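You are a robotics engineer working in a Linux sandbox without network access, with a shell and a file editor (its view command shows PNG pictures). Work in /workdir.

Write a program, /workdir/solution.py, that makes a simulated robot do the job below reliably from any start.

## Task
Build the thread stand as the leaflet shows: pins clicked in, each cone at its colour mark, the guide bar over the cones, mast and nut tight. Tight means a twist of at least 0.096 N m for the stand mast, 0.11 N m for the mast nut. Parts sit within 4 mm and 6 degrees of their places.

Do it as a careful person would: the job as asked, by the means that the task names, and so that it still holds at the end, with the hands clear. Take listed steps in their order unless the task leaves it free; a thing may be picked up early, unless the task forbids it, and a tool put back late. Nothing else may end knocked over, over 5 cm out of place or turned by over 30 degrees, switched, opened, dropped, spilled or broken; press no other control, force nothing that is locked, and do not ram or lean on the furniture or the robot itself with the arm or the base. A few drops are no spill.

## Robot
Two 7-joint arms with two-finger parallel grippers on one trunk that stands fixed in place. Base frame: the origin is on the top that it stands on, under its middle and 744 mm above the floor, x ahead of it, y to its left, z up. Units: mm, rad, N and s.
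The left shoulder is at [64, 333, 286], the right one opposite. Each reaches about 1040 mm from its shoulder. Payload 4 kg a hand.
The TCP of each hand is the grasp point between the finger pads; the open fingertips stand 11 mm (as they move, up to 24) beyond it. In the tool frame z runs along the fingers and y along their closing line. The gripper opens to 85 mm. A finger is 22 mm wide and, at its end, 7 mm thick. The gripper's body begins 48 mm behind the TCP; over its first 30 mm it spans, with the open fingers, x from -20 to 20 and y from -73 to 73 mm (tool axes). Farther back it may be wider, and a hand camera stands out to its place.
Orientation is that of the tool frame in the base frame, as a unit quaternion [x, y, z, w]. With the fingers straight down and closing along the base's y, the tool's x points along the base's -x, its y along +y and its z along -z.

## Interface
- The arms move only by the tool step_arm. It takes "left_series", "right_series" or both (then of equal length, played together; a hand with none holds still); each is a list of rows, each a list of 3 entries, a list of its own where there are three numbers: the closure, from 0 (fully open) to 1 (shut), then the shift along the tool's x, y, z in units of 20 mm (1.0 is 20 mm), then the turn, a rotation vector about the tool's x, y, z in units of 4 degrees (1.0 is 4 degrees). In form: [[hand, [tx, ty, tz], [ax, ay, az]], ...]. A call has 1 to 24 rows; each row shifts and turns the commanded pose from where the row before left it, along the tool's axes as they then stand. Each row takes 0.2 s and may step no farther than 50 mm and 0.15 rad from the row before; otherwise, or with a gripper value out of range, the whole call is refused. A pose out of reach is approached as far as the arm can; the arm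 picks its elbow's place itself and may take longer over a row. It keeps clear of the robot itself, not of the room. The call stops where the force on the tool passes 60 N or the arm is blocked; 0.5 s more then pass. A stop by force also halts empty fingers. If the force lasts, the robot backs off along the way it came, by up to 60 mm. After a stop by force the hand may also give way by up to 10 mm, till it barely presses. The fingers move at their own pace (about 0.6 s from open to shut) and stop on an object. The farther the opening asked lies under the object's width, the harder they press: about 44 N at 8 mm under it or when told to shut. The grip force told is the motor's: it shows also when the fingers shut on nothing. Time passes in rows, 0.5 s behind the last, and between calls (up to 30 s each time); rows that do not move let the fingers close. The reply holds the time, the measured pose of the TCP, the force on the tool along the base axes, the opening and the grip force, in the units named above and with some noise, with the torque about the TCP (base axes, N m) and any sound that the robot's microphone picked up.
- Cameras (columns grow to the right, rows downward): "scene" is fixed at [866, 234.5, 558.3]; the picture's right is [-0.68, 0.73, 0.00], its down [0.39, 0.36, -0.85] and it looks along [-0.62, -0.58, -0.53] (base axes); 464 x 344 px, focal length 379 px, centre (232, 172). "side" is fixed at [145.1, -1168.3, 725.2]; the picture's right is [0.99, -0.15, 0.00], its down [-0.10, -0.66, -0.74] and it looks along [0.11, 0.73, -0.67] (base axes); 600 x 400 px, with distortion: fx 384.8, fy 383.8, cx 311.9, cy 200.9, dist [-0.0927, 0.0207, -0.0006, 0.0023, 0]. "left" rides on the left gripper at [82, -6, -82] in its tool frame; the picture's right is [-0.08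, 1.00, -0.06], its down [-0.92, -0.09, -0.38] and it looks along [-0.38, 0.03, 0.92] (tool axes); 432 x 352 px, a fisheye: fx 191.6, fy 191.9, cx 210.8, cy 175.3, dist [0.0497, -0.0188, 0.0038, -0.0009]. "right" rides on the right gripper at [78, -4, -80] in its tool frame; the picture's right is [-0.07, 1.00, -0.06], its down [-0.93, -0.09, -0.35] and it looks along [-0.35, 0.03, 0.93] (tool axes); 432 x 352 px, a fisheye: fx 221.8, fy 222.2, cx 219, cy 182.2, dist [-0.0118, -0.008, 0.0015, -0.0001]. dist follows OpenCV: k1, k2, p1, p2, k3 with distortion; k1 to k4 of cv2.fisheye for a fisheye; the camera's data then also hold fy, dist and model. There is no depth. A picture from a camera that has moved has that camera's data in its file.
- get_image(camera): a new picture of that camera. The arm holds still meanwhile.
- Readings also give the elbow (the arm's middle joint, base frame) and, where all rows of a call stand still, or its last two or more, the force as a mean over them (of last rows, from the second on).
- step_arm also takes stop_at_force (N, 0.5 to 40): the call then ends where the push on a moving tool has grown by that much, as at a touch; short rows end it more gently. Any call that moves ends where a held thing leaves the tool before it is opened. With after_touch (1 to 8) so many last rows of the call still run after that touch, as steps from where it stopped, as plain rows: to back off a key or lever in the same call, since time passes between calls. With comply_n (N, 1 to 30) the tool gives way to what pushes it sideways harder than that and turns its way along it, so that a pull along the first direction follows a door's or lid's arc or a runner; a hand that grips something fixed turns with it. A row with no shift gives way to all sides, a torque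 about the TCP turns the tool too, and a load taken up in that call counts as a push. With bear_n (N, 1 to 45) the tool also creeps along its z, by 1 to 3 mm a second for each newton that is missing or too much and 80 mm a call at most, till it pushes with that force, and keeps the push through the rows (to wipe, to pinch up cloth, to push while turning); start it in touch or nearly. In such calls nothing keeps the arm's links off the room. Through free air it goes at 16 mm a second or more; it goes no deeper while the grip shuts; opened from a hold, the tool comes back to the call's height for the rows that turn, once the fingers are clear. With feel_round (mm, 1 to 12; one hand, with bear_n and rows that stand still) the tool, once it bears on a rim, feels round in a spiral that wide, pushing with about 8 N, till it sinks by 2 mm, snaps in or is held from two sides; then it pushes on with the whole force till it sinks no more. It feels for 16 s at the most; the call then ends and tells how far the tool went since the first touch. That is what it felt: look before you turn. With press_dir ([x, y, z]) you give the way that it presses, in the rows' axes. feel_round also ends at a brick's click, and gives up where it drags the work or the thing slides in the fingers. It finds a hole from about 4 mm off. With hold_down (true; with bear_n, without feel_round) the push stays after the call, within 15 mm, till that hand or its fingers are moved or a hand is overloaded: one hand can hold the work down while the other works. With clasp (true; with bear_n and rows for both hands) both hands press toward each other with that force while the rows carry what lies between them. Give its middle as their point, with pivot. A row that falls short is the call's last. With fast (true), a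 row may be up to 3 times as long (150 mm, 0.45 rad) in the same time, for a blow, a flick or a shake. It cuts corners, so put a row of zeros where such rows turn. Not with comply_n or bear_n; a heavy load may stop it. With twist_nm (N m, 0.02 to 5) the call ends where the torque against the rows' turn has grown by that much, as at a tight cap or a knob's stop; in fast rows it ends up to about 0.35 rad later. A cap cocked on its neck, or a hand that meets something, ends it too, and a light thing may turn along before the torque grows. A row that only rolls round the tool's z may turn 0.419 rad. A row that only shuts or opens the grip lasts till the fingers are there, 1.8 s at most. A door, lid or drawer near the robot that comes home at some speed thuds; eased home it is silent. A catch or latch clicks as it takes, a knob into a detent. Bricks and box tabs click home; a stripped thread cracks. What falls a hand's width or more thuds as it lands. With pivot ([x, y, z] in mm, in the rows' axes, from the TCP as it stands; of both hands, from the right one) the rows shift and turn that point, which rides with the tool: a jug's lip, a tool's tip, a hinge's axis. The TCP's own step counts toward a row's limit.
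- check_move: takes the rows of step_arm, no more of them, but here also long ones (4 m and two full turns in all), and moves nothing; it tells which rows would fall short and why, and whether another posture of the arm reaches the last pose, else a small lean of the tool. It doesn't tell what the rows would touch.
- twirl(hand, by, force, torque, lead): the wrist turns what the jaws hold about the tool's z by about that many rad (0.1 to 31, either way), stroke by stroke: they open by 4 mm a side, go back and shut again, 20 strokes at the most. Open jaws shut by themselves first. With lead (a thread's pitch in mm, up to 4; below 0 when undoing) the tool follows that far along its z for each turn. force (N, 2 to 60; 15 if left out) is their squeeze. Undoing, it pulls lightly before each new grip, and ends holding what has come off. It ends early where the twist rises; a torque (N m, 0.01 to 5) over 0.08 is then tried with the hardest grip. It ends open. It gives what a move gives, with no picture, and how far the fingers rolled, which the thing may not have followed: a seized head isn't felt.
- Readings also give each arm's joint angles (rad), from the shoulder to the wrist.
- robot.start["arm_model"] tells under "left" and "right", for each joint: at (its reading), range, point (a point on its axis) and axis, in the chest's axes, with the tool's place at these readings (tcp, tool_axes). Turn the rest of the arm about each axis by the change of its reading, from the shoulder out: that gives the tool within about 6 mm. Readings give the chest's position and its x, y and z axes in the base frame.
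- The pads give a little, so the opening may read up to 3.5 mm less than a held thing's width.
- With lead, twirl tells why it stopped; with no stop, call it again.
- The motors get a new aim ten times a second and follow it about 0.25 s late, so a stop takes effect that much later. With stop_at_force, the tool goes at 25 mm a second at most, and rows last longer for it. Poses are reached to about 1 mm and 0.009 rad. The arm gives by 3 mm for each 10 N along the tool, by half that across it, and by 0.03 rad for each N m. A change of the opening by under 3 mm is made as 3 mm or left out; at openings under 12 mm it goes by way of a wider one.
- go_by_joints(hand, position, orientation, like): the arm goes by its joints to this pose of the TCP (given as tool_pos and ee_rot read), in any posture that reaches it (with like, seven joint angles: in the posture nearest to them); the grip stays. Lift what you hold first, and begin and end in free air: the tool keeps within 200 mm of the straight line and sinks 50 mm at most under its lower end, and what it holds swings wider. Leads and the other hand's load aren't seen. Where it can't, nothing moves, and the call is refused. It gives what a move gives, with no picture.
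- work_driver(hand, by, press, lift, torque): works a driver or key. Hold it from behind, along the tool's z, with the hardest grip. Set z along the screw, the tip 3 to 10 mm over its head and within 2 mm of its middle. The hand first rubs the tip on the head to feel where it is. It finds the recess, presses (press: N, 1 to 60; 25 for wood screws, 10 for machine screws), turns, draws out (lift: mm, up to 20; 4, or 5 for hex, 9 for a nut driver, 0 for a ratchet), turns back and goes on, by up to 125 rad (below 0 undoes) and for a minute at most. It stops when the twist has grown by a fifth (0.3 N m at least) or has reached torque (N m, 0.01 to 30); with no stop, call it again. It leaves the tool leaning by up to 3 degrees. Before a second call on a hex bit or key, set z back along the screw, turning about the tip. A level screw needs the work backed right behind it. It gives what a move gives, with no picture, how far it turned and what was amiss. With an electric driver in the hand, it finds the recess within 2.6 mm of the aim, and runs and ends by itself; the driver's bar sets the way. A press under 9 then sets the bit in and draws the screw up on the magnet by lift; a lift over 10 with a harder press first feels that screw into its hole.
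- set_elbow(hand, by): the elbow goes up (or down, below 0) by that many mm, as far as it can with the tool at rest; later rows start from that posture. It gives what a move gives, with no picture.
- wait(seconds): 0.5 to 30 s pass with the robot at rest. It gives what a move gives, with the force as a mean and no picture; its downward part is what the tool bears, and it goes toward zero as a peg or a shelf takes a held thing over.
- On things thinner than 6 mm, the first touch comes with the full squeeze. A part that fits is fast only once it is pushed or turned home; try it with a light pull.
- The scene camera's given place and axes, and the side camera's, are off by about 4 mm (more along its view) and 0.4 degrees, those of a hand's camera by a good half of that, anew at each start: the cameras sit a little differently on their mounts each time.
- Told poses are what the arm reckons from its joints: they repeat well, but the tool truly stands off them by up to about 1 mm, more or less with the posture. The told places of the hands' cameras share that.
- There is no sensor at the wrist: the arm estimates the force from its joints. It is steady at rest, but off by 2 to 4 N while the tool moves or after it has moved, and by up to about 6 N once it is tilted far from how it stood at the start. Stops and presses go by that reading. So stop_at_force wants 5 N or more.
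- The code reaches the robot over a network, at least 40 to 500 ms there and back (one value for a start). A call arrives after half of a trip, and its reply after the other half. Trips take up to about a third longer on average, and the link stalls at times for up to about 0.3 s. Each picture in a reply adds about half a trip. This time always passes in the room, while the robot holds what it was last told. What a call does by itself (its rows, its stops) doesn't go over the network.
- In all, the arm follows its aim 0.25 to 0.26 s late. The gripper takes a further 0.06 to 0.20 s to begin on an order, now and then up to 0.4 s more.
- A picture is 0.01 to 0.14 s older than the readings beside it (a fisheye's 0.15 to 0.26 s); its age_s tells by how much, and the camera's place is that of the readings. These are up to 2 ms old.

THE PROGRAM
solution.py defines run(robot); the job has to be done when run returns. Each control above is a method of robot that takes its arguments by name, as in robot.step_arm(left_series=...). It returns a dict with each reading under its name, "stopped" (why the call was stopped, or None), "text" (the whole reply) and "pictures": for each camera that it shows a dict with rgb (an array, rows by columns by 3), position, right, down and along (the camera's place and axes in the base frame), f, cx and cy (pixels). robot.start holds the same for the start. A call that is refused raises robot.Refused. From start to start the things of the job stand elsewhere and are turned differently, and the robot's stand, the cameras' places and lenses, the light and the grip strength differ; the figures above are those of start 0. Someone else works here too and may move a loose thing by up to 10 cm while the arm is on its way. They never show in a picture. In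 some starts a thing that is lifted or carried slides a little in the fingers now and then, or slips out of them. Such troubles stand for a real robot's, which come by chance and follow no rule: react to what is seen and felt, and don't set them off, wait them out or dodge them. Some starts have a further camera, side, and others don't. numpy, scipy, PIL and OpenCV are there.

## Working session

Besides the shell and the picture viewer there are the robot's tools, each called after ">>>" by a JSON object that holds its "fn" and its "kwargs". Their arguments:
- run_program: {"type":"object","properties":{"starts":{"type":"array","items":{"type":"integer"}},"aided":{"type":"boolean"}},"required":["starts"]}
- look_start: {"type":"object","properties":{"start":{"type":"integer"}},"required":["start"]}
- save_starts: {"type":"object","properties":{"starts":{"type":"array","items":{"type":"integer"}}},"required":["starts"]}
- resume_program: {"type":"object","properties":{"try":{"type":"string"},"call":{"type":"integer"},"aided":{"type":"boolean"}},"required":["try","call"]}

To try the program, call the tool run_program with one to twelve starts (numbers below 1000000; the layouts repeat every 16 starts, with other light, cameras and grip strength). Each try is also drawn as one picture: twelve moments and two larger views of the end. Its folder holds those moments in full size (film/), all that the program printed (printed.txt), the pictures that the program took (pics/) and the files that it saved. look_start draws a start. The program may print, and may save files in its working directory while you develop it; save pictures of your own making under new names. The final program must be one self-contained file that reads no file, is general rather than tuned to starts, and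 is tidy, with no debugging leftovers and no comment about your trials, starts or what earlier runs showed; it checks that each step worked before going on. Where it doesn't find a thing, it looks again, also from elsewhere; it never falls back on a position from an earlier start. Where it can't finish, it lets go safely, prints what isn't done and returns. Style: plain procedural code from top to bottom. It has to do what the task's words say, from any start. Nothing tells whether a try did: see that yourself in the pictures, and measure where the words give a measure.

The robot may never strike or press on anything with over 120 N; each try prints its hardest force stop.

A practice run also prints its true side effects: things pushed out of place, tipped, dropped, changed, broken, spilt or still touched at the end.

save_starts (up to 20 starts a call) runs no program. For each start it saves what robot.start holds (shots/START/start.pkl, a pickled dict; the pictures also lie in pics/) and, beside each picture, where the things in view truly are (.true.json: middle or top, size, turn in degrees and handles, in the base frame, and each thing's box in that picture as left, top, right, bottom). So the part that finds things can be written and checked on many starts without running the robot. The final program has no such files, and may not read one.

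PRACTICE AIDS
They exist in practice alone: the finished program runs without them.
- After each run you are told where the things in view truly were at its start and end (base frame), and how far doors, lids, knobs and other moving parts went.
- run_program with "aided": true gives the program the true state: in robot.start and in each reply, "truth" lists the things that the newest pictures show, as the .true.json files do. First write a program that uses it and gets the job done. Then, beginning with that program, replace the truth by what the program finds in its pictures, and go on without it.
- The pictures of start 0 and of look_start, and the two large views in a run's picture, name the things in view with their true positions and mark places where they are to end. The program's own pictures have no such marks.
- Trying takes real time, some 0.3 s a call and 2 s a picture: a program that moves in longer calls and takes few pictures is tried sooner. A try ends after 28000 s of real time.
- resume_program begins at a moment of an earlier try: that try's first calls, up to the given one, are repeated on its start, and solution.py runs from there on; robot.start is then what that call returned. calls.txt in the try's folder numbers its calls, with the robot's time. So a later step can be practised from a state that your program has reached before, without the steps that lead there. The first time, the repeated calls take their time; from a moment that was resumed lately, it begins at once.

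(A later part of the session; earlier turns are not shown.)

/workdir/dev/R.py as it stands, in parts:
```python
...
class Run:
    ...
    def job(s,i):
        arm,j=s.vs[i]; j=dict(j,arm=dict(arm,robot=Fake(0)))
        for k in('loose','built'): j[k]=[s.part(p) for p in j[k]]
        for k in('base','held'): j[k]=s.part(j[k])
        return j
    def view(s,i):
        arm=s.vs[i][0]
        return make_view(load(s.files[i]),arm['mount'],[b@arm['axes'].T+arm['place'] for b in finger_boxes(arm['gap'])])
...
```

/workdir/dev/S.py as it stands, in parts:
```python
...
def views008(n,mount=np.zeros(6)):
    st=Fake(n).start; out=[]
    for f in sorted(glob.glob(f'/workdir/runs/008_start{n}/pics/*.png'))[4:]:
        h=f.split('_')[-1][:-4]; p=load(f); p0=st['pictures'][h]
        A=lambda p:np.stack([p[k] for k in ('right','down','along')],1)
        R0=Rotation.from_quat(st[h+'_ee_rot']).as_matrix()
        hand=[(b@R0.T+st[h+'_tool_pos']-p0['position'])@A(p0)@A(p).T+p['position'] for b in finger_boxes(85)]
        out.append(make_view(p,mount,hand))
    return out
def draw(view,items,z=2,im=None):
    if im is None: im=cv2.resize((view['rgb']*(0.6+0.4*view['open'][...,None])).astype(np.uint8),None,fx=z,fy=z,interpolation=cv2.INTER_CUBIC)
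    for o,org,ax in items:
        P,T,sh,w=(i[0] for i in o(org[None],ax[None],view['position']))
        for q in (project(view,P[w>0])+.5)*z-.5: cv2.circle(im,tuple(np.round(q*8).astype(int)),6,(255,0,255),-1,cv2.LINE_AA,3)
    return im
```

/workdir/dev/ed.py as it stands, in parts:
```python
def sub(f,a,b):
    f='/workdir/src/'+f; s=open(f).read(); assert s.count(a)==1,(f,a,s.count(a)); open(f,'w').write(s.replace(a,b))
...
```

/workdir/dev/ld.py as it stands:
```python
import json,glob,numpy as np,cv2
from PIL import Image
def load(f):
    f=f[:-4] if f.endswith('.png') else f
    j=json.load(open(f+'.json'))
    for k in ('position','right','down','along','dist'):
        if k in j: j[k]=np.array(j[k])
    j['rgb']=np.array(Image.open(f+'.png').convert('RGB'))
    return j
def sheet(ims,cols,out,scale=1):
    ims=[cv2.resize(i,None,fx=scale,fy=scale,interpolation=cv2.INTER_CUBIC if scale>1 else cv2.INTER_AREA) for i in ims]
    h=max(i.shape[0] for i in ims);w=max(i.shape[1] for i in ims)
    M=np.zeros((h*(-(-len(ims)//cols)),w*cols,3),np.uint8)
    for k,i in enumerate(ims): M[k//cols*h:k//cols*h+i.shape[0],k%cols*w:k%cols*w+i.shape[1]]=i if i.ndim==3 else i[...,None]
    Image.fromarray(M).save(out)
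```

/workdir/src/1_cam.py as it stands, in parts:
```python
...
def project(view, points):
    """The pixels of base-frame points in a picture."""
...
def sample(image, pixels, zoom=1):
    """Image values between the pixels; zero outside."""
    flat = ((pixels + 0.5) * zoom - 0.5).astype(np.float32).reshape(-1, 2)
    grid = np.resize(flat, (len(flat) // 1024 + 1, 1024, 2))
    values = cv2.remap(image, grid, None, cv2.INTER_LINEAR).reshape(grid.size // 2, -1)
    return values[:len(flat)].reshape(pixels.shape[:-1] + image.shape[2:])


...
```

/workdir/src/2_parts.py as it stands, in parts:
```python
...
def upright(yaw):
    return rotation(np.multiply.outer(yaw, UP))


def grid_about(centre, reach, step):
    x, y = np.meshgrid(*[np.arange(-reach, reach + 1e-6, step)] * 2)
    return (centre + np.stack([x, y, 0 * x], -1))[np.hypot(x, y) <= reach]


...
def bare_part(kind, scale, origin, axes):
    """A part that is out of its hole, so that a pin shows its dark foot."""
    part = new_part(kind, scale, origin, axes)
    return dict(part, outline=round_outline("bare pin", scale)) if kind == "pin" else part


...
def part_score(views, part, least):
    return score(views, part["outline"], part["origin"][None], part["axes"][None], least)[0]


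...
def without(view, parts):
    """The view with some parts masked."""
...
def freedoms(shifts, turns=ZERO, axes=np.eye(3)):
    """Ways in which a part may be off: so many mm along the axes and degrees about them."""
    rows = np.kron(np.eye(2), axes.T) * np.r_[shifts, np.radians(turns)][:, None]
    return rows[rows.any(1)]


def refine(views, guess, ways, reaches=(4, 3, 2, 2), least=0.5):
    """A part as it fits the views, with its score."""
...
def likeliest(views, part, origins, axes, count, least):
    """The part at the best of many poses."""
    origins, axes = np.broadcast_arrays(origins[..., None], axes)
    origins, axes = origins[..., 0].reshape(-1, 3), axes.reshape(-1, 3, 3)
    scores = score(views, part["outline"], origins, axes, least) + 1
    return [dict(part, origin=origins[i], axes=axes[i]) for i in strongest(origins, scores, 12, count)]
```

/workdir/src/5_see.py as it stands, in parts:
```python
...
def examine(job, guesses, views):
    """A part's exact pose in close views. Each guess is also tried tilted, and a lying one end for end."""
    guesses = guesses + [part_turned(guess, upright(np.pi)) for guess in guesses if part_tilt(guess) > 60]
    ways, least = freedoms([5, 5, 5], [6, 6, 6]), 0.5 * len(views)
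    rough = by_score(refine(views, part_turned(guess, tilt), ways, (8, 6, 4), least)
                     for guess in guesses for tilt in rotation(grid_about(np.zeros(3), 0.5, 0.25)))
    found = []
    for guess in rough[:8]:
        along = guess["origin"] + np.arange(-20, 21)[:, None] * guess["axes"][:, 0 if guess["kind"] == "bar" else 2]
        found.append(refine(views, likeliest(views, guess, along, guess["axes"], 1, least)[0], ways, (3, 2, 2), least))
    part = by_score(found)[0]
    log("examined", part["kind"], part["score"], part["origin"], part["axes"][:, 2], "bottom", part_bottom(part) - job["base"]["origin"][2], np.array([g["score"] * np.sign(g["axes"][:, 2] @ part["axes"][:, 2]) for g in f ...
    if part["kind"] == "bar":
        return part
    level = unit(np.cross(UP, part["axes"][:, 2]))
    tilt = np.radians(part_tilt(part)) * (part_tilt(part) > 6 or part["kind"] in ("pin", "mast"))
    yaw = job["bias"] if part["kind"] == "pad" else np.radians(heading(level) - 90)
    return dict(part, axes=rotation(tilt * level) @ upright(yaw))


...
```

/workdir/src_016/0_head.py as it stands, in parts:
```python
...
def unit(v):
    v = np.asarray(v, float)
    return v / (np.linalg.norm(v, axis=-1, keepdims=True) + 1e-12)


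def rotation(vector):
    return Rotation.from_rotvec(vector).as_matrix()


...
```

```bash
cd /workdir && cat src/6_job.py src/9_dev.py dev/f2.py dev/build.sh
```

```text
# ---------------------------------------------------------------- the job

STEPS = [("mast", 0.0), *((kind, SEATS[i]) for kind in ("pin", "pad", "holder", "cone") for i in (1, 2, 0, 3)),
         ("bar", 0.0), ("nut", 0.0)]
# The twists asked, round by round; all are over what counts as tight. The mast gets more than the
# nut, so that it does not turn on with the nut. Fingers that slip come to the lower ones.
TWISTS = {"mast": [0.18] * 7 + [0.15, 0.13] + [0.115] * 3, "nut": [0.15] * 9 + [0.13] * 3}
PITCH = 1.2


def choose(job, kind, seat):
    """Plans the grip of the best loose part for a seat. Strays come first, as they may be in the way."""
    parts = [part for part in job["loose"] if part["kind"] == kind]
    if kind == "cone" and parts:
        free = [x for other, x in STEPS[len(job["built"]):] if other == "cone"]
        unlike = [[np.linalg.norm(job["marks"][x] - part["colour"]) for x in free] for part in parts]
        parts = [parts[i] for i, j in zip(*linear_sum_assignment(unlike)) if free[j] == seat]
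    if not parts:
        raise Setback(f"no {kind} for this seat is in sight")
    plans = [plan for part in parts if (plan := plan_take(job, part, seat) or plan_shift(job, part, seat))]
    if not plans:
        forget(job, parts)
        job["lost"] = parts[0]
        raise Setback(f"no grip suits the {kind}")
    return min(plans, key=lambda plan: plan["cost"] - 60 * plan["part"]["stray"])


def take(job, plan):
    """Picks a part up."""
    arm, part, kind = job["arm"], plan["part"], plan["part"]["kind"]
    _, width, opening = grip_of(job, part)
    place, at_floor = grip_place(job, part, plan["axes"])
    log("plan", kind, plan["cost"], "lean", np.degrees(np.arcsin(plan["axes"][:, 0] @ part["axes"][:, 2])), "tilt", part_tilt(part), plan["to_seat"], plan["goal"]["origin"] - job["base"]["origin"])  # DEV
    job["failed"].append((part["origin"], plan["axes"]))
    approach(job, at_height(place, part_top(part) + 40), plan["axes"], opening)
    ways = freedoms([3, 3, 0], [0, 0, 1 if kind == "bar" or part_tilt(part) > 5 else 0])
    seen = refine([look(arm)], part, ways, (6, 4, 3, 2, 2), 0.3)
    log("hover", kind, seen["score"], seen["origin"] - part["origin"]); show(None, seen)  # DEV
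    forget(job, [part])
    job["lost"] = part
    if seen["score"] < 0.2:
        raise Setback(f"the {kind} is not where it was")

    place, axes = tool_for(in_tool(part, place, plan["axes"]), seen)
    check_way(job, move(arm, at_height(place, part_top(part) + 32), axes))
    if steer(arm, ZERO, place + 3 * at_floor * UP, stop_at_force=10) and arm["place"][2] > place[2] + 4:
        raise Setback(f"the fingers met something above the {kind}")
    if at_floor:
        steer(arm, ZERO, place - 5 * UP, stop_at_force=5, step=1)
        log("floor", arm["place"] - place)  # DEV
        move(arm, at_height(arm["aim"][0], arm["place"][2] + tip_reach(width) - tip_reach(opening) + 0.8))
    set_opening(arm, width - (5 if kind == "pad" else 10))
    log("gap", arm["gap"], width, arm["squeeze"])  # DEV
    if abs(arm["gap"] + 1.5 - width) > 4:
        set_opening(arm, opening)
        raise Setback(f"the fingers did not close on the {kind}")
    job["failed"].pop()
    held = in_tool(seen, arm["place"], arm["axes"])
    job.update(lost=None, held=dict(held, origin=held["origin"] * [1, 0, 1], opening=opening, source=seen,
                                    goal=plan["goal"], to_seat=plan["to_seat"], missed=False))
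    check_way(job, move(arm, place + 30 * UP, step=15))


def release(job, opening, top):
    """Opens the fingers and lifts them clear of a height."""
    job["held"] = None
    set_opening(job["arm"], opening)
    move(job["arm"], at_height(job["arm"]["place"], max(top + 45, job["arm"]["place"][2])))


def set_down(job, goal):
    """Puts the held part down loose at a pose."""
    place, axes = tool_for(job["held"], goal)
    travel(job, place + 50 * UP, axes)
    steer(job["arm"], ZERO, place - 3 * UP, stop_at_force=6, step=3)
    part = carried(job)
    release(job, part["opening"], part_top(part))
    job["lost"] = dict(part, stray=False)


def lower(job, seat):
    """Brings the held part over its mate and lowers it on."""
    arm, held, kind = job["arm"], job["held"], job["held"]["kind"]
    entry = LEVELS[kind][0]
    travel(job, *tool_for(held, dict(held["goal"], origin=on_base(job, seat, entry + 30))))
    view = look(arm)
    check_hold(job)
    track_stand(job, view)
    fault(job, "slide")  # DEV
    check_grip(job, view, seat)
    fault(job, "offset"); fault(job, "hover")  # DEV
    for height in (entry + 12, entry + 7, entry + 3):
        check_way(job, steer(arm, held["origin"], on_base(job, seat, height), stop_at_force=10))
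    log("off", carried(job)["origin"] - on_base(job, seat, entry))  # DEV
    bottom = at_height(on_base(job, seat, 0), held["goal"]["origin"][2] - (5 if kind in TWISTS else 0))
    for feel in (False, True):
        if feel:
            play(arm, still_rows(arm, 2), bear_n=8, feel_round=4, press_dir=(-arm["axes"][2]).tolist())
        else:
            steer(arm, held["origin"], bottom, stop_at_force=8)
        check_hold(job)
        log("depth", on_base(job, seat, entry)[2] - carried(job)["origin"][2], "over home", carried(job)["origin"] - on_base(job, seat, LEVELS[kind][2]))  # DEV
        if carried(job)["origin"][2] < on_base(job, seat, entry - 4)[2]:
            return
    held["missed"] = True
    raise Setback(f"the {kind} did not go on")


def put(job, seat):
    """Puts the held part on its mate and lets go. One that slips right above it may well be on, too."""
    arm, held = job["arm"], job["held"]
    arm["clicks"] = 0
    try:
        lower(job, seat)
    except Setback:
        if job["held"] or apart(job["lost"]["origin"], on_base(job, seat, 0)) > 10:
            raise
    if held["kind"] in TWISTS and arm["axes"][2, 2] < -0.999:
        move(arm, arm["aim"][0], arm["aim"][1] @ upright(0.5))
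    home = on_base(job, seat, LEVELS[held["kind"]][2])
    job["built"].append(dict(new_part(held["kind"], job["scale"], home, job["base"]["axes"]), seat=seat, stray=True))
    job["lost"] = None
    release(job, held["opening"], max(part_top(part) for part in job["built"] if part["seat"] == seat) + 6)


def screw(job, part):
    """Turns a part down its thread till it is tight. Between rounds the arm unwinds in free air."""
    arm, opening = job["arm"], grip_of(job, part)[2]
    axes = tool_axes(heading(part["origin"] - arm["shoulder"]) + 75)
    place = grip_place(job, part, axes)[0] + 3 * UP
    for twist in TWISTS[part["kind"]]:
        approach(job, at_height(place, part_top(part) + 40), axes, opening)
        check_way(job, steer(arm, ZERO, place, stop_at_force=10))
        end = str(take_reply(arm, arm["robot"].twirl(hand=arm["hand"], by=5.2, torque=twist, lead=PITCH))["stopped"])
        release(job, opening, part_top(part))
        if "rose to the torque" in end:
            return
        if "hold nothing" in end:
            break
    raise Setback(f"the {part['kind']} does not get tight")


def press(job, part, rise):
    """Presses a part home with the fingertips, a pin till it clicks. Gives how far above home it is felt."""
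    arm, is_pin = job["arm"], part["kind"] == "pin"
    opening, most = (0, 47) if is_pin else (17, 7)
    top, tip = at_height(part["origin"], part_top(part)), tip_reach(opening) * UP
    turned = [(lean, tool_axes(yaw, lean)) for lean in range(-32, 33, 4) for yaw in range(0, 360, 15)]
    options = [(abs(lean) + np.linalg.norm(rotation_vector(axes.T @ arm["axes"])), top - axes @ tip, axes)
               for lean, axes in turned]
    others = dict(job, built=[other for other in job["built"] if other["seat"] != part["seat"]])
    _, place, axes = best_pose(job, options, opening, obstacles(others, above=top[2] - 9), 50)
    if place is None:
        raise Setback(f"the {part['kind']}'s top is out of reach")
    clear = max(top[2] + rise, *(part_top(other) for other in job["built"] if other["seat"] == part["seat"]))
    approach(job, place + (clear - top[2] + 15) * UP, axes, opening)
    steer(arm, tip, top + (rise + 4) * UP, stop_at_force=8)
    rest, felt = arm["force"][2], rise + 4
    for _ in range(int(rise / 2.5) + 16):
        last = is_pin and arm["clicks"]
        stopped = steer(arm, tip, top + (felt - 2.5) * UP)
        felt = (arm["place"] + arm["axes"] @ tip - top)[2]
        if last or stopped or felt < -5 or arm["force"][2] - rest > most:
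            break
    log("pressed", np.degrees(np.arccos(-axes[2, 2])), arm["place"] + arm["axes"] @ tip - top, arm["clicks"], arm["force"][2] - rest)  # DEV
    move(arm, place + (felt + 3) * UP, step=8)
    move(arm, at_height(place, clear + 45))
    set_opening(arm, 30)
    if is_pin and not arm["clicks"] and not -3 < felt < 0:
        raise Setback("the pin did not click")
    return felt


def square_bar(job, bar):
    """Checks that the bar has not turned with the nut; if it has, the fingers pinch it back in line."""
    arm, (_, width, _) = job["arm"], grip_of(job, bar)
    options = [(abs(lean), on_base(job, x, LEVELS["bar"][2]) + 6 * UP, bar["axes"] @ tool_axes(yaw, lean))
               for x in (-90, 90) for yaw in (0, 180) for lean in range(-24, 25, 8)]
    _, place, axes = best_pose(job, options, 85, obstacles(job, bar), 50)
    if place is None:
        raise Setback("the bar is out of reach")
    approach(job, place + 50 * UP, axes, 85)
    views, turns = [without(look(arm), job["built"][-1:])], upright(np.radians(np.arange(-60, 61)))
    seen = refine(views, likeliest(views, bar, bar["origin"], turns @ bar["axes"], 1, 0.3)[0],
                  freedoms([1, 1, 0], [0, 0, 2]), least=0.3)
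    skew = np.degrees(rotation_vector(seen["axes"] @ bar["axes"].T)[2])
    log("skew", seen["score"], skew); show(views[-1], seen)  # DEV
    if abs(skew) > 3:
        across = tool_for(in_tool(bar, place, axes), seen)
        check_way(job, move(arm, across[0] + 50 * UP, across[1]) or move(arm, across[0], stop_at_force=8))
        move(arm, place, axes, stop_at_force=8)
        set_opening(arm, width + 1)
        release(job, width + 14, part_top(bar) + 20)
        raise Setback("the bar had turned")


def fasten(job, part):
    """Makes sure that a part on its mate is home and holds."""
    rise = inspect(job, part)
    if part["kind"] in TWISTS:
        screw(job, part)
        rise = inspect(job, part)
    elif part["kind"] == "pin" or rise > PLAY:
        rise = press(job, part, rise)
        inspect(job, part)
    if rise > PLAY:
        raise Setback(f"the {part['kind']} is not home")
    if part["kind"] == "nut":
        square_bar(job, job["built"][-2])


def install(job, kind, seat):
    """Does one step of the leaflet, going on after each setback from how things then stand."""
    arm, done = job["arm"], len(job["built"])
    for _ in range(9):
        log("=====", kind, seat, _); keep_job(job, kind, seat)  # DEV
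        try:
            if len(job["built"]) == done and not job["held"]:
                find_missing(job, kind)
                take(job, choose(job, kind, seat))
            if job["held"] and not job["held"]["to_seat"]:
                set_down(job, job["held"]["goal"])
                continue
            if job["held"]:
                put(job, seat)
            fasten(job, job["built"][-1])
            return
        except (Setback, arm["robot"].Refused) as why:
            print(f"Setback with the {kind}: {why}")
            log("SETBACK", why)  # DEV
            back_off(arm)
    raise Setback(f"the {kind} could not be fitted")


def back_off(arm):
    if arm["place"][2] < 300:
        move(arm, arm["place"] + 50 * UP)


def let_go(job):
    """Puts a held part back where it came from, or else straight down."""
    arm = job["arm"]
    try:
        set_down(job, job["held"]["source"])
    except (Setback, arm["robot"].Refused):
        if job["held"]:
            move(arm, at_height(arm["place"], on_base(job, 0, -BASE_THICK)[2]), stop_at_force=6)
            release(job, job["held"]["opening"], part_top(carried(job)))


def run(robot):
    job = {"zones": [], "loose": [], "built": [], "failed": [], "held": None, "lost": None, "in vain": 0}
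    left = list(STEPS)
    try:
        arm, base = find_base(robot)
        job.update(arm=arm, base=base, scale=base["scale"])
        job["leaflet"] = [(*(base["origin"] + base["axes"] @ [x, 245, 0])[:2], 50, 270) for x in range(-150, 151, 50)]
        measure_base(job)
        log("marks", job["marks"]); DEVS["job"] = job  # DEV
        survey(job)
        note_bias(job)
        while left:
            install(job, *left[0])
            left.pop(0)
        print("The thread stand is built.")
    except (Setback, robot.Refused) as why:
        print(f"Not done: {why}. Still to fit: {', '.join(kind for kind, _ in left)}.")
        if job["held"]:
            let_go(job)
    if "arm" in job:
        back_off(job["arm"])


import pickle  # DEV
np.set_printoptions(precision=2, suppress=True, linewidth=200, legacy="1.25")
DEVS = {"views": 0, "jobs": 0, "shows": 0}
def log(*a):
    with open("log.txt", "a") as f: print(*[round(float(x), 2) if isinstance(x, (float, np.floating)) else x for x in a], file=f)
def trace(arm, r):
    if arm["robot"].__class__.__name__ == "Fake": return
    h = arm["hand"]
    extra = [l.split("; the commanded")[0].replace("the force on the tool changed by as much as was asked", "TOUCH") for l in r["text"].split("\n") if not l.startswith(("left", "right", "chest", "clock", "stops so", "head pan"))]
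    log("   .", r["clock"], h[0], r[h + "_tool_pos"], "F", r[h + "_wrist_force"], "g", r[h + "_finger_gap"], r[h + "_finger_force"], "q", arm["joints"].round(1), *extra)
def strip(x):
    if isinstance(x, dict): return {k: strip(v) for k, v in x.items() if k not in ("robot", "outline", "source", "goal", "views")}
    if isinstance(x, list): return [strip(v) for v in x]
    return x
def dump(tag, x):
    with open("dev.pkl", "ab") as f: pickle.dump((tag, x), f)
def keep_view(arm, picture):
    log("  view", DEVS["views"]); DEVS["views"] += 1
    dump("view", (strip(arm), strip(DEVS.get("job"))))
def keep_job(job, kind, seat):
    DEVS["job"] = job
    log("  wall", round(__import__("os").path.getmtime("log.txt")) % 100000)
    dump("job", (kind, seat, strip(job)))
def show(view, *parts):
    dump("show", (DEVS["views"] - 1, strip(list(parts))))
FAULTS = {}
def fault(job, what, stops=None):
    if not job["held"]: return
    key = (len(job["built"]), what); arm = job["arm"]
    if key not in FAULTS: return
    o = arm["opening"]
    if what == "carry" and FAULTS[key][1]:
        f, v = FAULTS[key]
        fine = np.vstack([np.linspace(a, b, 100) for a, b in zip(stops, stops[1:])])
        i = int(f * len(fine))
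        for joints in [*stops[1:i // 100 + 1], fine[i]]:
            if np.abs(joints - arm["joints"]).max() > 0.05: swing(arm, *forward(arm, joints)[:2], joints)
        rows = []
        for k in range(4):
            p0, a0 = arm["aim"]
            while i < len(fine) - 1 and np.linalg.norm(forward(arm, fine[i])[0] - p0) < v * 0.2 and np.linalg.norm(rotation_vector(a0.T @ forward(arm, fine[i])[1])) < 0.1: i += 1
            if k == 1: arm["opening"] = job["held"]["opening"]
            pose = forward(arm, fine[i])[:2]
            rows += rows_to(arm, *pose, 49); arm["aim"] = pose
        play(arm, rows, arm["aim"]); set_opening(arm, job["held"]["opening"]); set_opening(arm, o)
    elif what in ("carry", "hover"):
        set_opening(arm, job["held"]["opening"]); set_opening(arm, o)
    if what == "slide": job["held"]["origin"] = job["held"]["origin"] + 6 * arm["axes"][2]
    if what == "offset": job["held"]["origin"] = job["held"]["origin"] + [0, 3, 0]
    log("FAULT", key, FAULTS.pop(key)); print("fault", key[0])
    check_hold(job)

_note_bias, _screw, _fasten, _install = note_bias, screw, fasten, install
SEARCHES = 1
def note_bias(job):
    _note_bias(job)
    rng = np.random.default_rng(int(abs(job["base"]["origin"][0]) * 1000))
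    steps = GROUPS[int(rng.integers(len(GROUPS)))]
    for step in steps:
        u = rng.random()
        if step == 0 and rng.random() < 0.5: continue
        if u < 0.15: FAULTS[step, "hover"] = 1
        else: FAULTS[step, "carry"] = (round(rng.random() * 0.75, 2), 0 if u < 0.33 else int(rng.integers(40, 200)))
    DEVS["last"] = steps[-1]
    log("faults", FAULTS)
GROUPS = [[0, 1, 2, 3, 4], [1, 2, 3, 4, 5, 6, 7, 8], [5, 7, 9, 10, 11, 12, 13, 14], [12, 13, 14, 15, 16, 17, 18], [14, 16, 17, 18]]
def install(job, kind, seat):
    if len(job["built"]) > DEVS["last"]: raise Setback("dev end")
    _install(job, kind, seat)
def fasten(job, part):
    if part["kind"] == "nut": return square_bar(job, job["built"][-2])
    _fasten(job, part)
_release = release
def release(job, opening, top):
    if job["held"] and job["held"]["kind"] == "bar" and job["built"][-1]["kind"] == "bar":
        move(job["arm"], job["arm"]["aim"][0], upright(0.2) @ job["arm"]["aim"][1])
    _release(job, opening, top)
cd /workdir && cat src/[0-9]*.py "$@" > solution.py && python -m py_compile solution.py && rm -rf __pycache__
```

```bash
cd /workdir/dev && cat p4.py && cat R.py | head -80 && cat Z.py && cat ed.py
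```

```text
from R import *
import time
log=lambda *a:print(*[round(float(x),2) if isinstance(x,(float,np.floating)) else x for x in a])
import S; S.log=log; S.show=lambda *a:0
def J(name,i):
    r=Run(name.replace('/','_start'));j=r.job(i);j.update(failed=[],bias=0);return r,j
r,j=J('015/31',35);known=j['loose']+j['built']
views=[without(r.view(i),known) for i in (33,34,35,30)]
g=bare_part('pin',j['scale'],np.array([150,-830,24.]),upright(np.radians(-88))@rotation([0,np.pi/2,0]))
t=time.time();p=examine(j,[g],views);print(time.time()-t);ims=[draw(views[0],[(p['outline'],p['origin'],p['axes'])])]
r,j=J('016/37',29);known=j['loose']+j['built']
views=[without(r.view(i),known) for i in (27,28,29,24)]
g=bare_part('pin',j['scale'],np.array([107,-611,1.]),np.eye(3))
p=examine(j,[g],views);ims+=[draw(views[0],[(p['outline'],p['origin'],p['axes'])])]
p['stray']=True;j['loose'].append(p);t=time.time();pl=plan_take(j,p,52);print(pl and pl['cost'],time.time()-t)
S.look_from=lambda job,poses:[print(p.round(),round(heading(a[:,0])),np.degrees(np.arcsin(a[2,0])).round()) for p,a in poses]
j['arm']['gap']=70
t=time.time();close_views(j,p,3);print(time.time()-t)
for x,y in ((0,-100),(-90,30),(60,40),(-150,90)):
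    t=time.time();print(x,y);close_views(j,bare_part('pin',1,on_base(j,x,6,y),rotation([0,np.pi/2,0])),3);print(time.time()-t)
r,j=J('016/33',48)
c=changes(r.view(47),r.view(48),grid_about(on_base(j,128,0),100,40));ims.append(draw(dict(c,open=c['new']*2.5-1.5),[]))
r,j=J('015/29',34)
c=changes(r.view(33),r.view(34),grid_about(on_base(j,-128,0),100,40));ims.append(draw(dict(c,open=c['new']*2-1),[]))
sheet(ims,2,'a.png',.7)
from S import *
import sys,os
class Run:
    def __init__(s,name):
        s.dir=f'/workdir/runs/{name}'; s.recs=[]
        with open(s.dir+'/dev.pkl','rb') as f:
            while True:
                try: s.recs.append(pickle.load(f))
                except EOFError: break
        s.vs=[x for t,x in s.recs if t=='view']; s.jobs=[x for t,x in s.recs if t=='job']; s.shows={}
        for t,x in s.recs:
            if t=='show': s.shows.setdefault(x[0],[]).extend(x[1])
        s.files=[f for f in sorted(glob.glob(s.dir+'/pics/*.png'),key=lambda f:int(f.split('/')[-1].split('_')[0])) if '/000_' not in f]
        s.scale=s.jobs[0][2]['scale'] if s.jobs else .96
    def part(s,p):
        if p is None: return None
        return dict(p,outline=new_part(p['kind'],s.scale,0,0)['outline'] if p.get('kind','base')!='base' else base_outline(s.scale))
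    def job(s,i):
        arm,j=s.vs[i]; j=dict(j,arm=dict(arm,robot=Fake(0)))
        for k in('loose','built'): j[k]=[s.part(p) for p in j[k]]
        for k in('base','held'): j[k]=s.part(j[k])
        return j
    def view(s,i):
        arm=s.vs[i][0]
        return make_view(load(s.files[i]),arm['mount'],[b@arm['axes'].T+arm['place'] for b in finger_boxes(arm['gap'])])
if __name__=='__main__':
    # R.py cols scale run:idx,idx,a-b[:raw] ...
    cols,scale=int(sys.argv[1]),float(sys.argv[2]);ims=[]
    for a in sys.argv[3:]:
        name,sel,*raw=a.split(':');r=Run(name.replace('/','_start'))
        for x in sel.split(','):
            for i in (range(int(x.split('-')[0]),int(x.split('-')[1])+1) if '-' in x else [int(x)]):
                v=r.view(i);im=cv2.resize(v['rgb'].astype(np.uint8),None,fx=2,fy=2,interpolation=cv2.INTER_CUBIC)
                if not raw: im=draw(v,[(r.part(p)['outline'],p['origin'],p['axes']) for p in r.shows.get(i,[])],2,im)
                cv2.putText(im,f'{name} {i}',(4,24),0,0.8,(0,255,0),2);ims.append(im)
    sheet(ims,cols,'/workdir/dev/a.png',scale/2)
from R import *
# Z.py cols zoom gamma run:idx:x0,y0,x1,y1[:raw] ...
cols,z,g=int(sys.argv[1]),int(sys.argv[2]),float(sys.argv[3]);ims=[]
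for a in sys.argv[4:]:
    name,sel,box,*raw=a.split(':');r=Run(name.replace('/','_start'));x0,y0,x1,y1=[int(t)*z for t in box.split(',')]
    for i in map(int,sel.split(',')):
        v=r.view(i);im=cv2.resize((255*(v['rgb']/255)**g).astype(np.uint8),None,fx=z,fy=z,interpolation=cv2.INTER_CUBIC)
        if not raw: im=draw(v,[(r.part(p)['outline'],p['origin'],p['axes']) for p in r.shows.get(i,[])],z,im)
        im=im[y0:y1,x0:x1].copy();cv2.putText(im,f'{name} {i}',(4,14),0,0.5,(0,255,0),1);ims.append(im)
sheet(ims,cols,'/workdir/dev/a.png',1)
def sub(f,a,b):
    f='/workdir/src/'+f; s=open(f).read(); assert s.count(a)==1,(f,a,s.count(a)); open(f,'w').write(s.replace(a,b))
def cut(f,a,b,new):
    f='/workdir/src/'+f; s=open(f).read(); i=s.index(a); j=s.index(b,i) if b else len(s); open(f,'w').write(s[:i]+new+s[j:])
```

```bash
cd /workdir; ls; ls tries 2>/dev/null | tail -30
```

```text
dev
pics
runs
shots
solution.py
src
src_013
src_016
start0
```

```bash
cd /workdir/dev && cat > p5.py <<'E'
from R import *
import S; S.log=lambda *a:print(*[round(float(x),2) if isinstance(x,(float,np.floating)) else x for x in a]); S.show=lambda *a:0
def J(name,i):
    r=Run(name.replace('/','_start'));j=r.job(i);j.update(failed=[],bias=0);return r,j
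ims=[]
for name,idx,g in (('015/31',(33,34,35,30),(np.array([150,-830,24.]),upright(np.radians(-88))@rotation([0,np.pi/2,0]))),('016/37',(27,28,29,24),(np.array([107,-611,1.]),np.eye(3)))):
    r,j=J(name,idx[2]);known=j['loose']+j['built']
    views=[without(r.view(i),known) for i in idx]
    p=examine(j,[bare_part('pin',j['scale'],*g)],views)
    for v in views[:3]:
        ax=p['axes'][:,2];side=unit(np.cross(ax,v['position']-p['origin']))
        z,s=np.meshgrid(np.arange(-25,115,1/6),np.arange(-12,12,1/6))
        pts=p['origin']+j['scale']*(z[...,None]*ax+s[...,None]*side)
        im=(255*(sample(v['rgb'],project(v,pts))/255)**.7).astype(np.uint8).copy()
        for t in range(-20,111,10): cv2.line(im,((t+25)*6,0),((t+25)*6,10 if t else 25),(0,255,0),1)
        ims.append(im)
sheet(ims,1,'a.png',1)
E
python p5.py
```

```text
examined pin 0.27 [ 149.92 -838.76   33.02] [ 0.05 -0.96 -0.27] bottom -8.98 [-0.2  -0.21 -0.2   0.27 -0.2  -0.21 -0.21 -0.17]
examined pin 0.34 [ 105.14 -611.74    1.16] [0.   0.01 1.  ] bottom -13.68 [0.34 0.2  0.17 0.11 0.14 0.1  0.15 0.07]
```

View /workdir/dev/a.png

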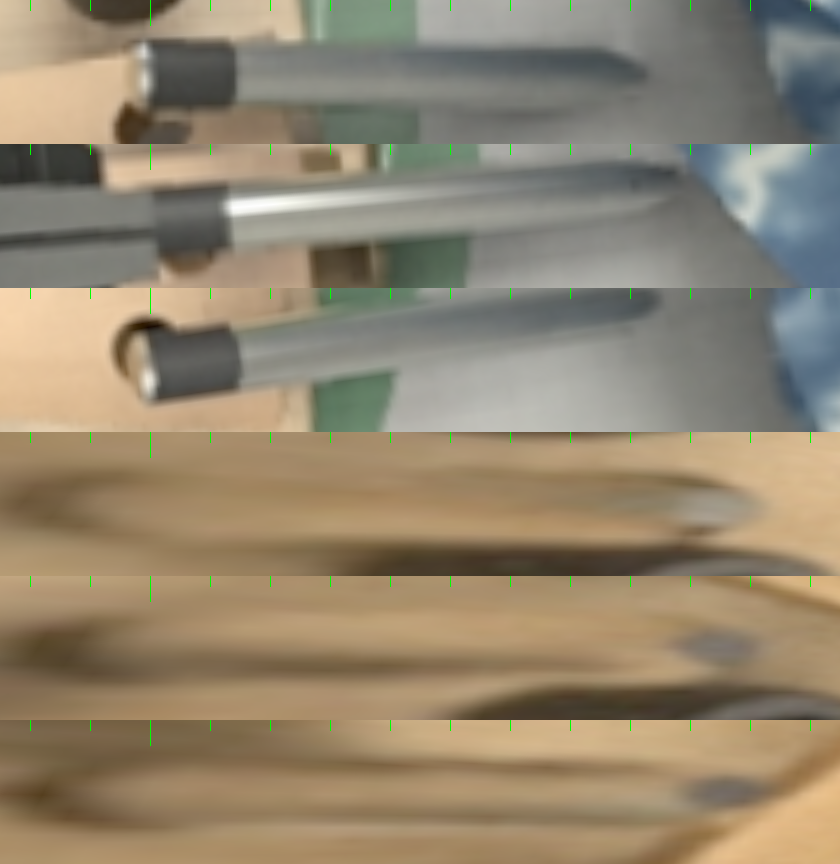

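```bash
cd /workdir/dev && cat > p6.py <<'E'
from R import *
import S; S.log=lambda *a:print(*[round(float(x),2) if isinstance(x,(float,np.floating)) else x for x in a]); S.show=lambda *a:0
r=Run('015_start31');j=r.job(35);j.update(failed=[],bias=0);known=j['loose']+j['built']
views=[without(r.view(i),known) for i in (33,34,35,30)]
ims=[]
for tilt in (105,110,115):
  for dz in (0,4,8):
    g=bare_part('pin',j['scale'],np.array([150,-838,33.+dz]),upright(np.radians(-87))@rotation([0,np.radians(tilt),0]))
    p=refine(views,g,freedoms([5,5,5],[6,6,6]),(4,3,2,2),2)
    print(tilt,dz,round(p['score'],2),p['origin'],p['axes'][:,2],[round(part_score([v],p,.3),2) for v in views])
    ims.append((p['score'],p))
p=max(ims,key=lambda x:x[0])[1]
sheet([draw(v,[(p['outline'],p['origin'],p['axes'])]) for v in views],2,'a.png',.75)
print(j['base']['origin'],j['scale'])
E
python p6.py; grep -n -i "pin" ../runs/015_start31/*.txt | grep -v log.txt | head
```

```text
105 0 0.27 [ 150.09 -838.65   32.36] [ 0.05 -0.97 -0.24] [0.31, 0.28, 0.2, 0.28]
105 4 0.27 [ 150.11 -838.69   32.53] [ 0.05 -0.97 -0.24] [0.31, 0.28, 0.2, 0.28]
105 8 0.24 [ 149.88 -839.03   32.56] [ 0.05 -0.99 -0.16] [0.23, 0.22, 0.19, 0.31]
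110 0 0.27 [ 149.87 -838.7    33.19] [ 0.06 -0.96 -0.28] [0.32, 0.27, 0.22, 0.27]
110 4 0.27 [ 149.85 -838.71   33.37] [ 0.06 -0.96 -0.28] [0.31, 0.27, 0.22, 0.27]
110 8 0.27 [ 149.81 -838.73   33.56] [ 0.06 -0.96 -0.29] [0.31, 0.26, 0.22, 0.27]
115 0 0.43 [ 149.23 -838.29   35.42] [ 0.11 -0.88 -0.46] [0.41, 0.43, 0.42, 0.46]
115 4 0.24 [ 149.88 -838.51   33.82] [ 0.05 -0.94 -0.33] [0.3, 0.23, 0.2, 0.24]
115 8 0.24 [ 149.87 -838.52   33.92] [ 0.05 -0.94 -0.33] [0.3, 0.23, 0.2, 0.24]
[ 168.6  -393.95   14.62] 0.9508985869245139
../runs/015_start31/printed.txt:3:Setback with the pin: the pin is not in the fingers
../runs/015_start31/printed.txt:4:Setback with the pin: the pin is not where it was
../runs/015_start31/printed.txt:5:Setback with the pin: the pin is not where it was
../runs/015_start31/printed.txt:6:Setback with the pin: the pin is not where it was
../runs/015_start31/printed.txt:7:Setback with the pin: the pin is not where it was
../runs/015_start31/printed.txt:8:Setback with the pin: no grip suits the pin
../runs/015_start31/printed.txt:9:Setback with the pin: no grip suits the pin
../runs/015_start31/printed.txt:10:Setback with the pin: no grip suits the pin
../runs/015_start31/printed.txt:11:Setback with the pin: no grip suits the pin
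../runs/015_start31/printed.txt:12:Setback with the pin: no grip suits the pin
```

View /workdir/dev/a.png

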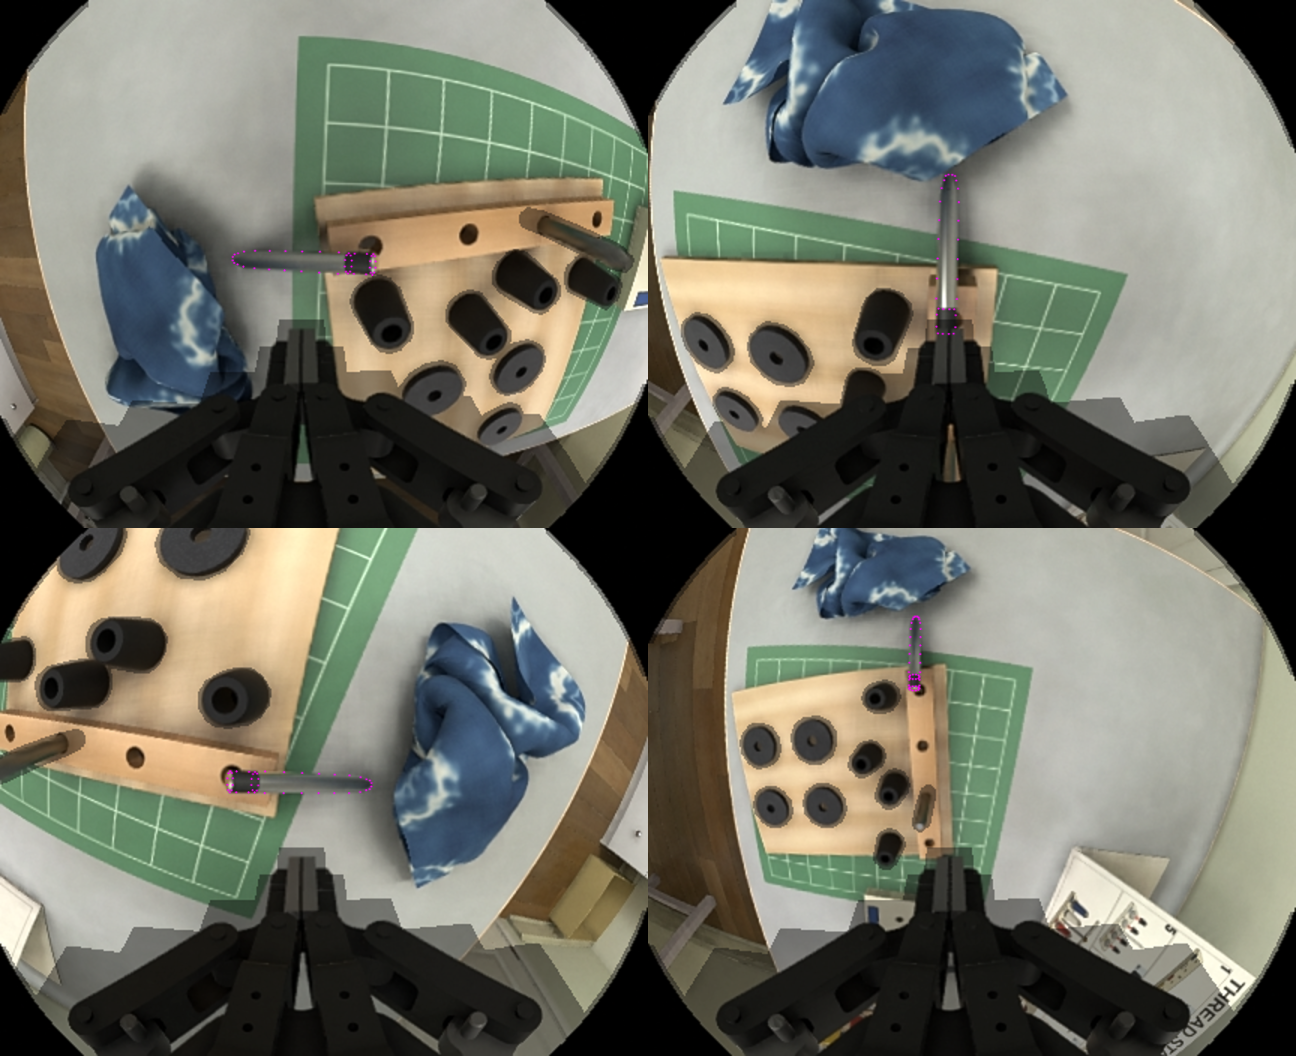

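```bash
cd /workdir/dev && python - <<'E'
from ed import *
sub('5_see.py','''        along = guess["origin"] + np.arange(-20, 21)[:, None] * guess["axes"][:, 0 if guess["kind"] == "bar" else 2]
        found.append(refine(views, likeliest(views, guess, along, guess["axes"], 1, least)[0], ways, (3, 2, 2), least))
''','''        along = guess["origin"] + np.arange(-20, 21)[:, None] * guess["axes"][:, 0 if guess["kind"] == "bar" else 2]
        guess = refine(views, likeliest(views, guess, along, guess["axes"], 1, least)[0], ways, (3, 2), least)
        for end in (0, guess["spine"][-1, 2]):
            axes = guess["axes"] @ rotation(grid_about(np.zeros(3), 0.4, 0.02))
            origins = guess["origin"] + end * (guess["axes"] - axes)[:, :, 2]
            guess = refine(views, likeliest(views, guess, origins, axes, 1, least)[0], ways, (3, 2, 2), least)
        found.append(guess)
''')
sub('5_see.py','''Each guess is also tried tilted, and a lying one end for end."""''','''Each guess is tried tilted, shifted and, if it lies, end for end."""''')
E
python p4.py; grep -n "def draw" -A14 S.py
```

```text
examined pin 0.43 [ 149.16 -838.27   35.66] [ 0.11 -0.88 -0.47] bottom -23.93 [-0.34 -0.35 -0.34  0.43 -0.33 -0.35 -0.35 -0.17]
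1.5257413387298584
examined pin 0.34 [ 105.14 -611.74    1.11] [0.   0.01 1.  ] bottom -13.73 [0.34 0.34 0.26 0.12 0.17 0.27 0.34 0.21]
7.562650878399925 0.1900486946105957
[  91. -635.  139.] -121 -32.0
[ 101. -587.  139.] -81 0.0
[ 126. -629.  139.] -41 -32.0
0.07762384414672852
0 -100
[ 355. -371.   72.] -113 0.0
[ 321. -388.   72.] -13 0.0
[ 342. -403.   77.] 67 -16.0
0.08005428314208984
-90 30
[ 204. -464.   77.] -102 -32.0
[ 197. -452.   77.] -42 -16.0
[ 185. -491.   63.] 58 16.0
0.25105762481689453
60 40
[ 241. -317.   73.] -14 -48.0
[ 212. -316.   77.] 26 -16.0
[ 221. -306.   77.] 86 -32.0
0.31107568740844727
-150 90
[ 143. -498.   77.] -126 -16.0
[ 133. -497.   77.] -66 -16.0
[ 127. -505.   77.] -6 -16.0
0.16663265228271484
21:def draw(view,items,z=2,im=None):
22-    if im is None: im=cv2.resize((view['rgb']*(0.6+0.4*view['open'][...,None])).astype(np.uint8),None,fx=z,fy=z,interpolation=cv2.INTER_CUBIC)
23-    for o,org,ax in items:
24-        P,T,sh,w=(i[0] for i in o(org[None],ax[None],view['position']))
25-        for q in (project(view,P[w>0])+.5)*z-.5: cv2.circle(im,tuple(np.round(q*8).astype(int)),6,(255,0,255),-1,cv2.LINE_AA,3)
26-    return im
```

```bash
cd /workdir && sh dev/build.sh dev/f2.py && python - <<'E'
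import ast,builtins,sys
src=open('/workdir/solution.py').read();t=ast.parse(src)
defs={n.id for n in ast.walk(t) if isinstance(n,ast.Name) and isinstance(n.ctx,ast.Store)}|{n.name for n in ast.walk(t) if isinstance(n,(ast.FunctionDef,ast.ClassDef))}|{a.arg for a in ast.walk(t) if isinstance(a,ast.arg)}|{(a.asname or a.name) for a in ast.walk(t) if isinstance(a,ast.alias)}|{h.name for h in ast.walk(t) if isinstance(h,ast.ExceptHandler)}
uses={n.id for n in ast.walk(t) if isinstance(n,ast.Name) and isinstance(n.ctx,ast.Load)}
print('undefined',uses-defs-set(dir(builtins)));print('unused',defs-uses)
E
```

```text
undefined set()
unused {None, '_screw', 'run'}
```

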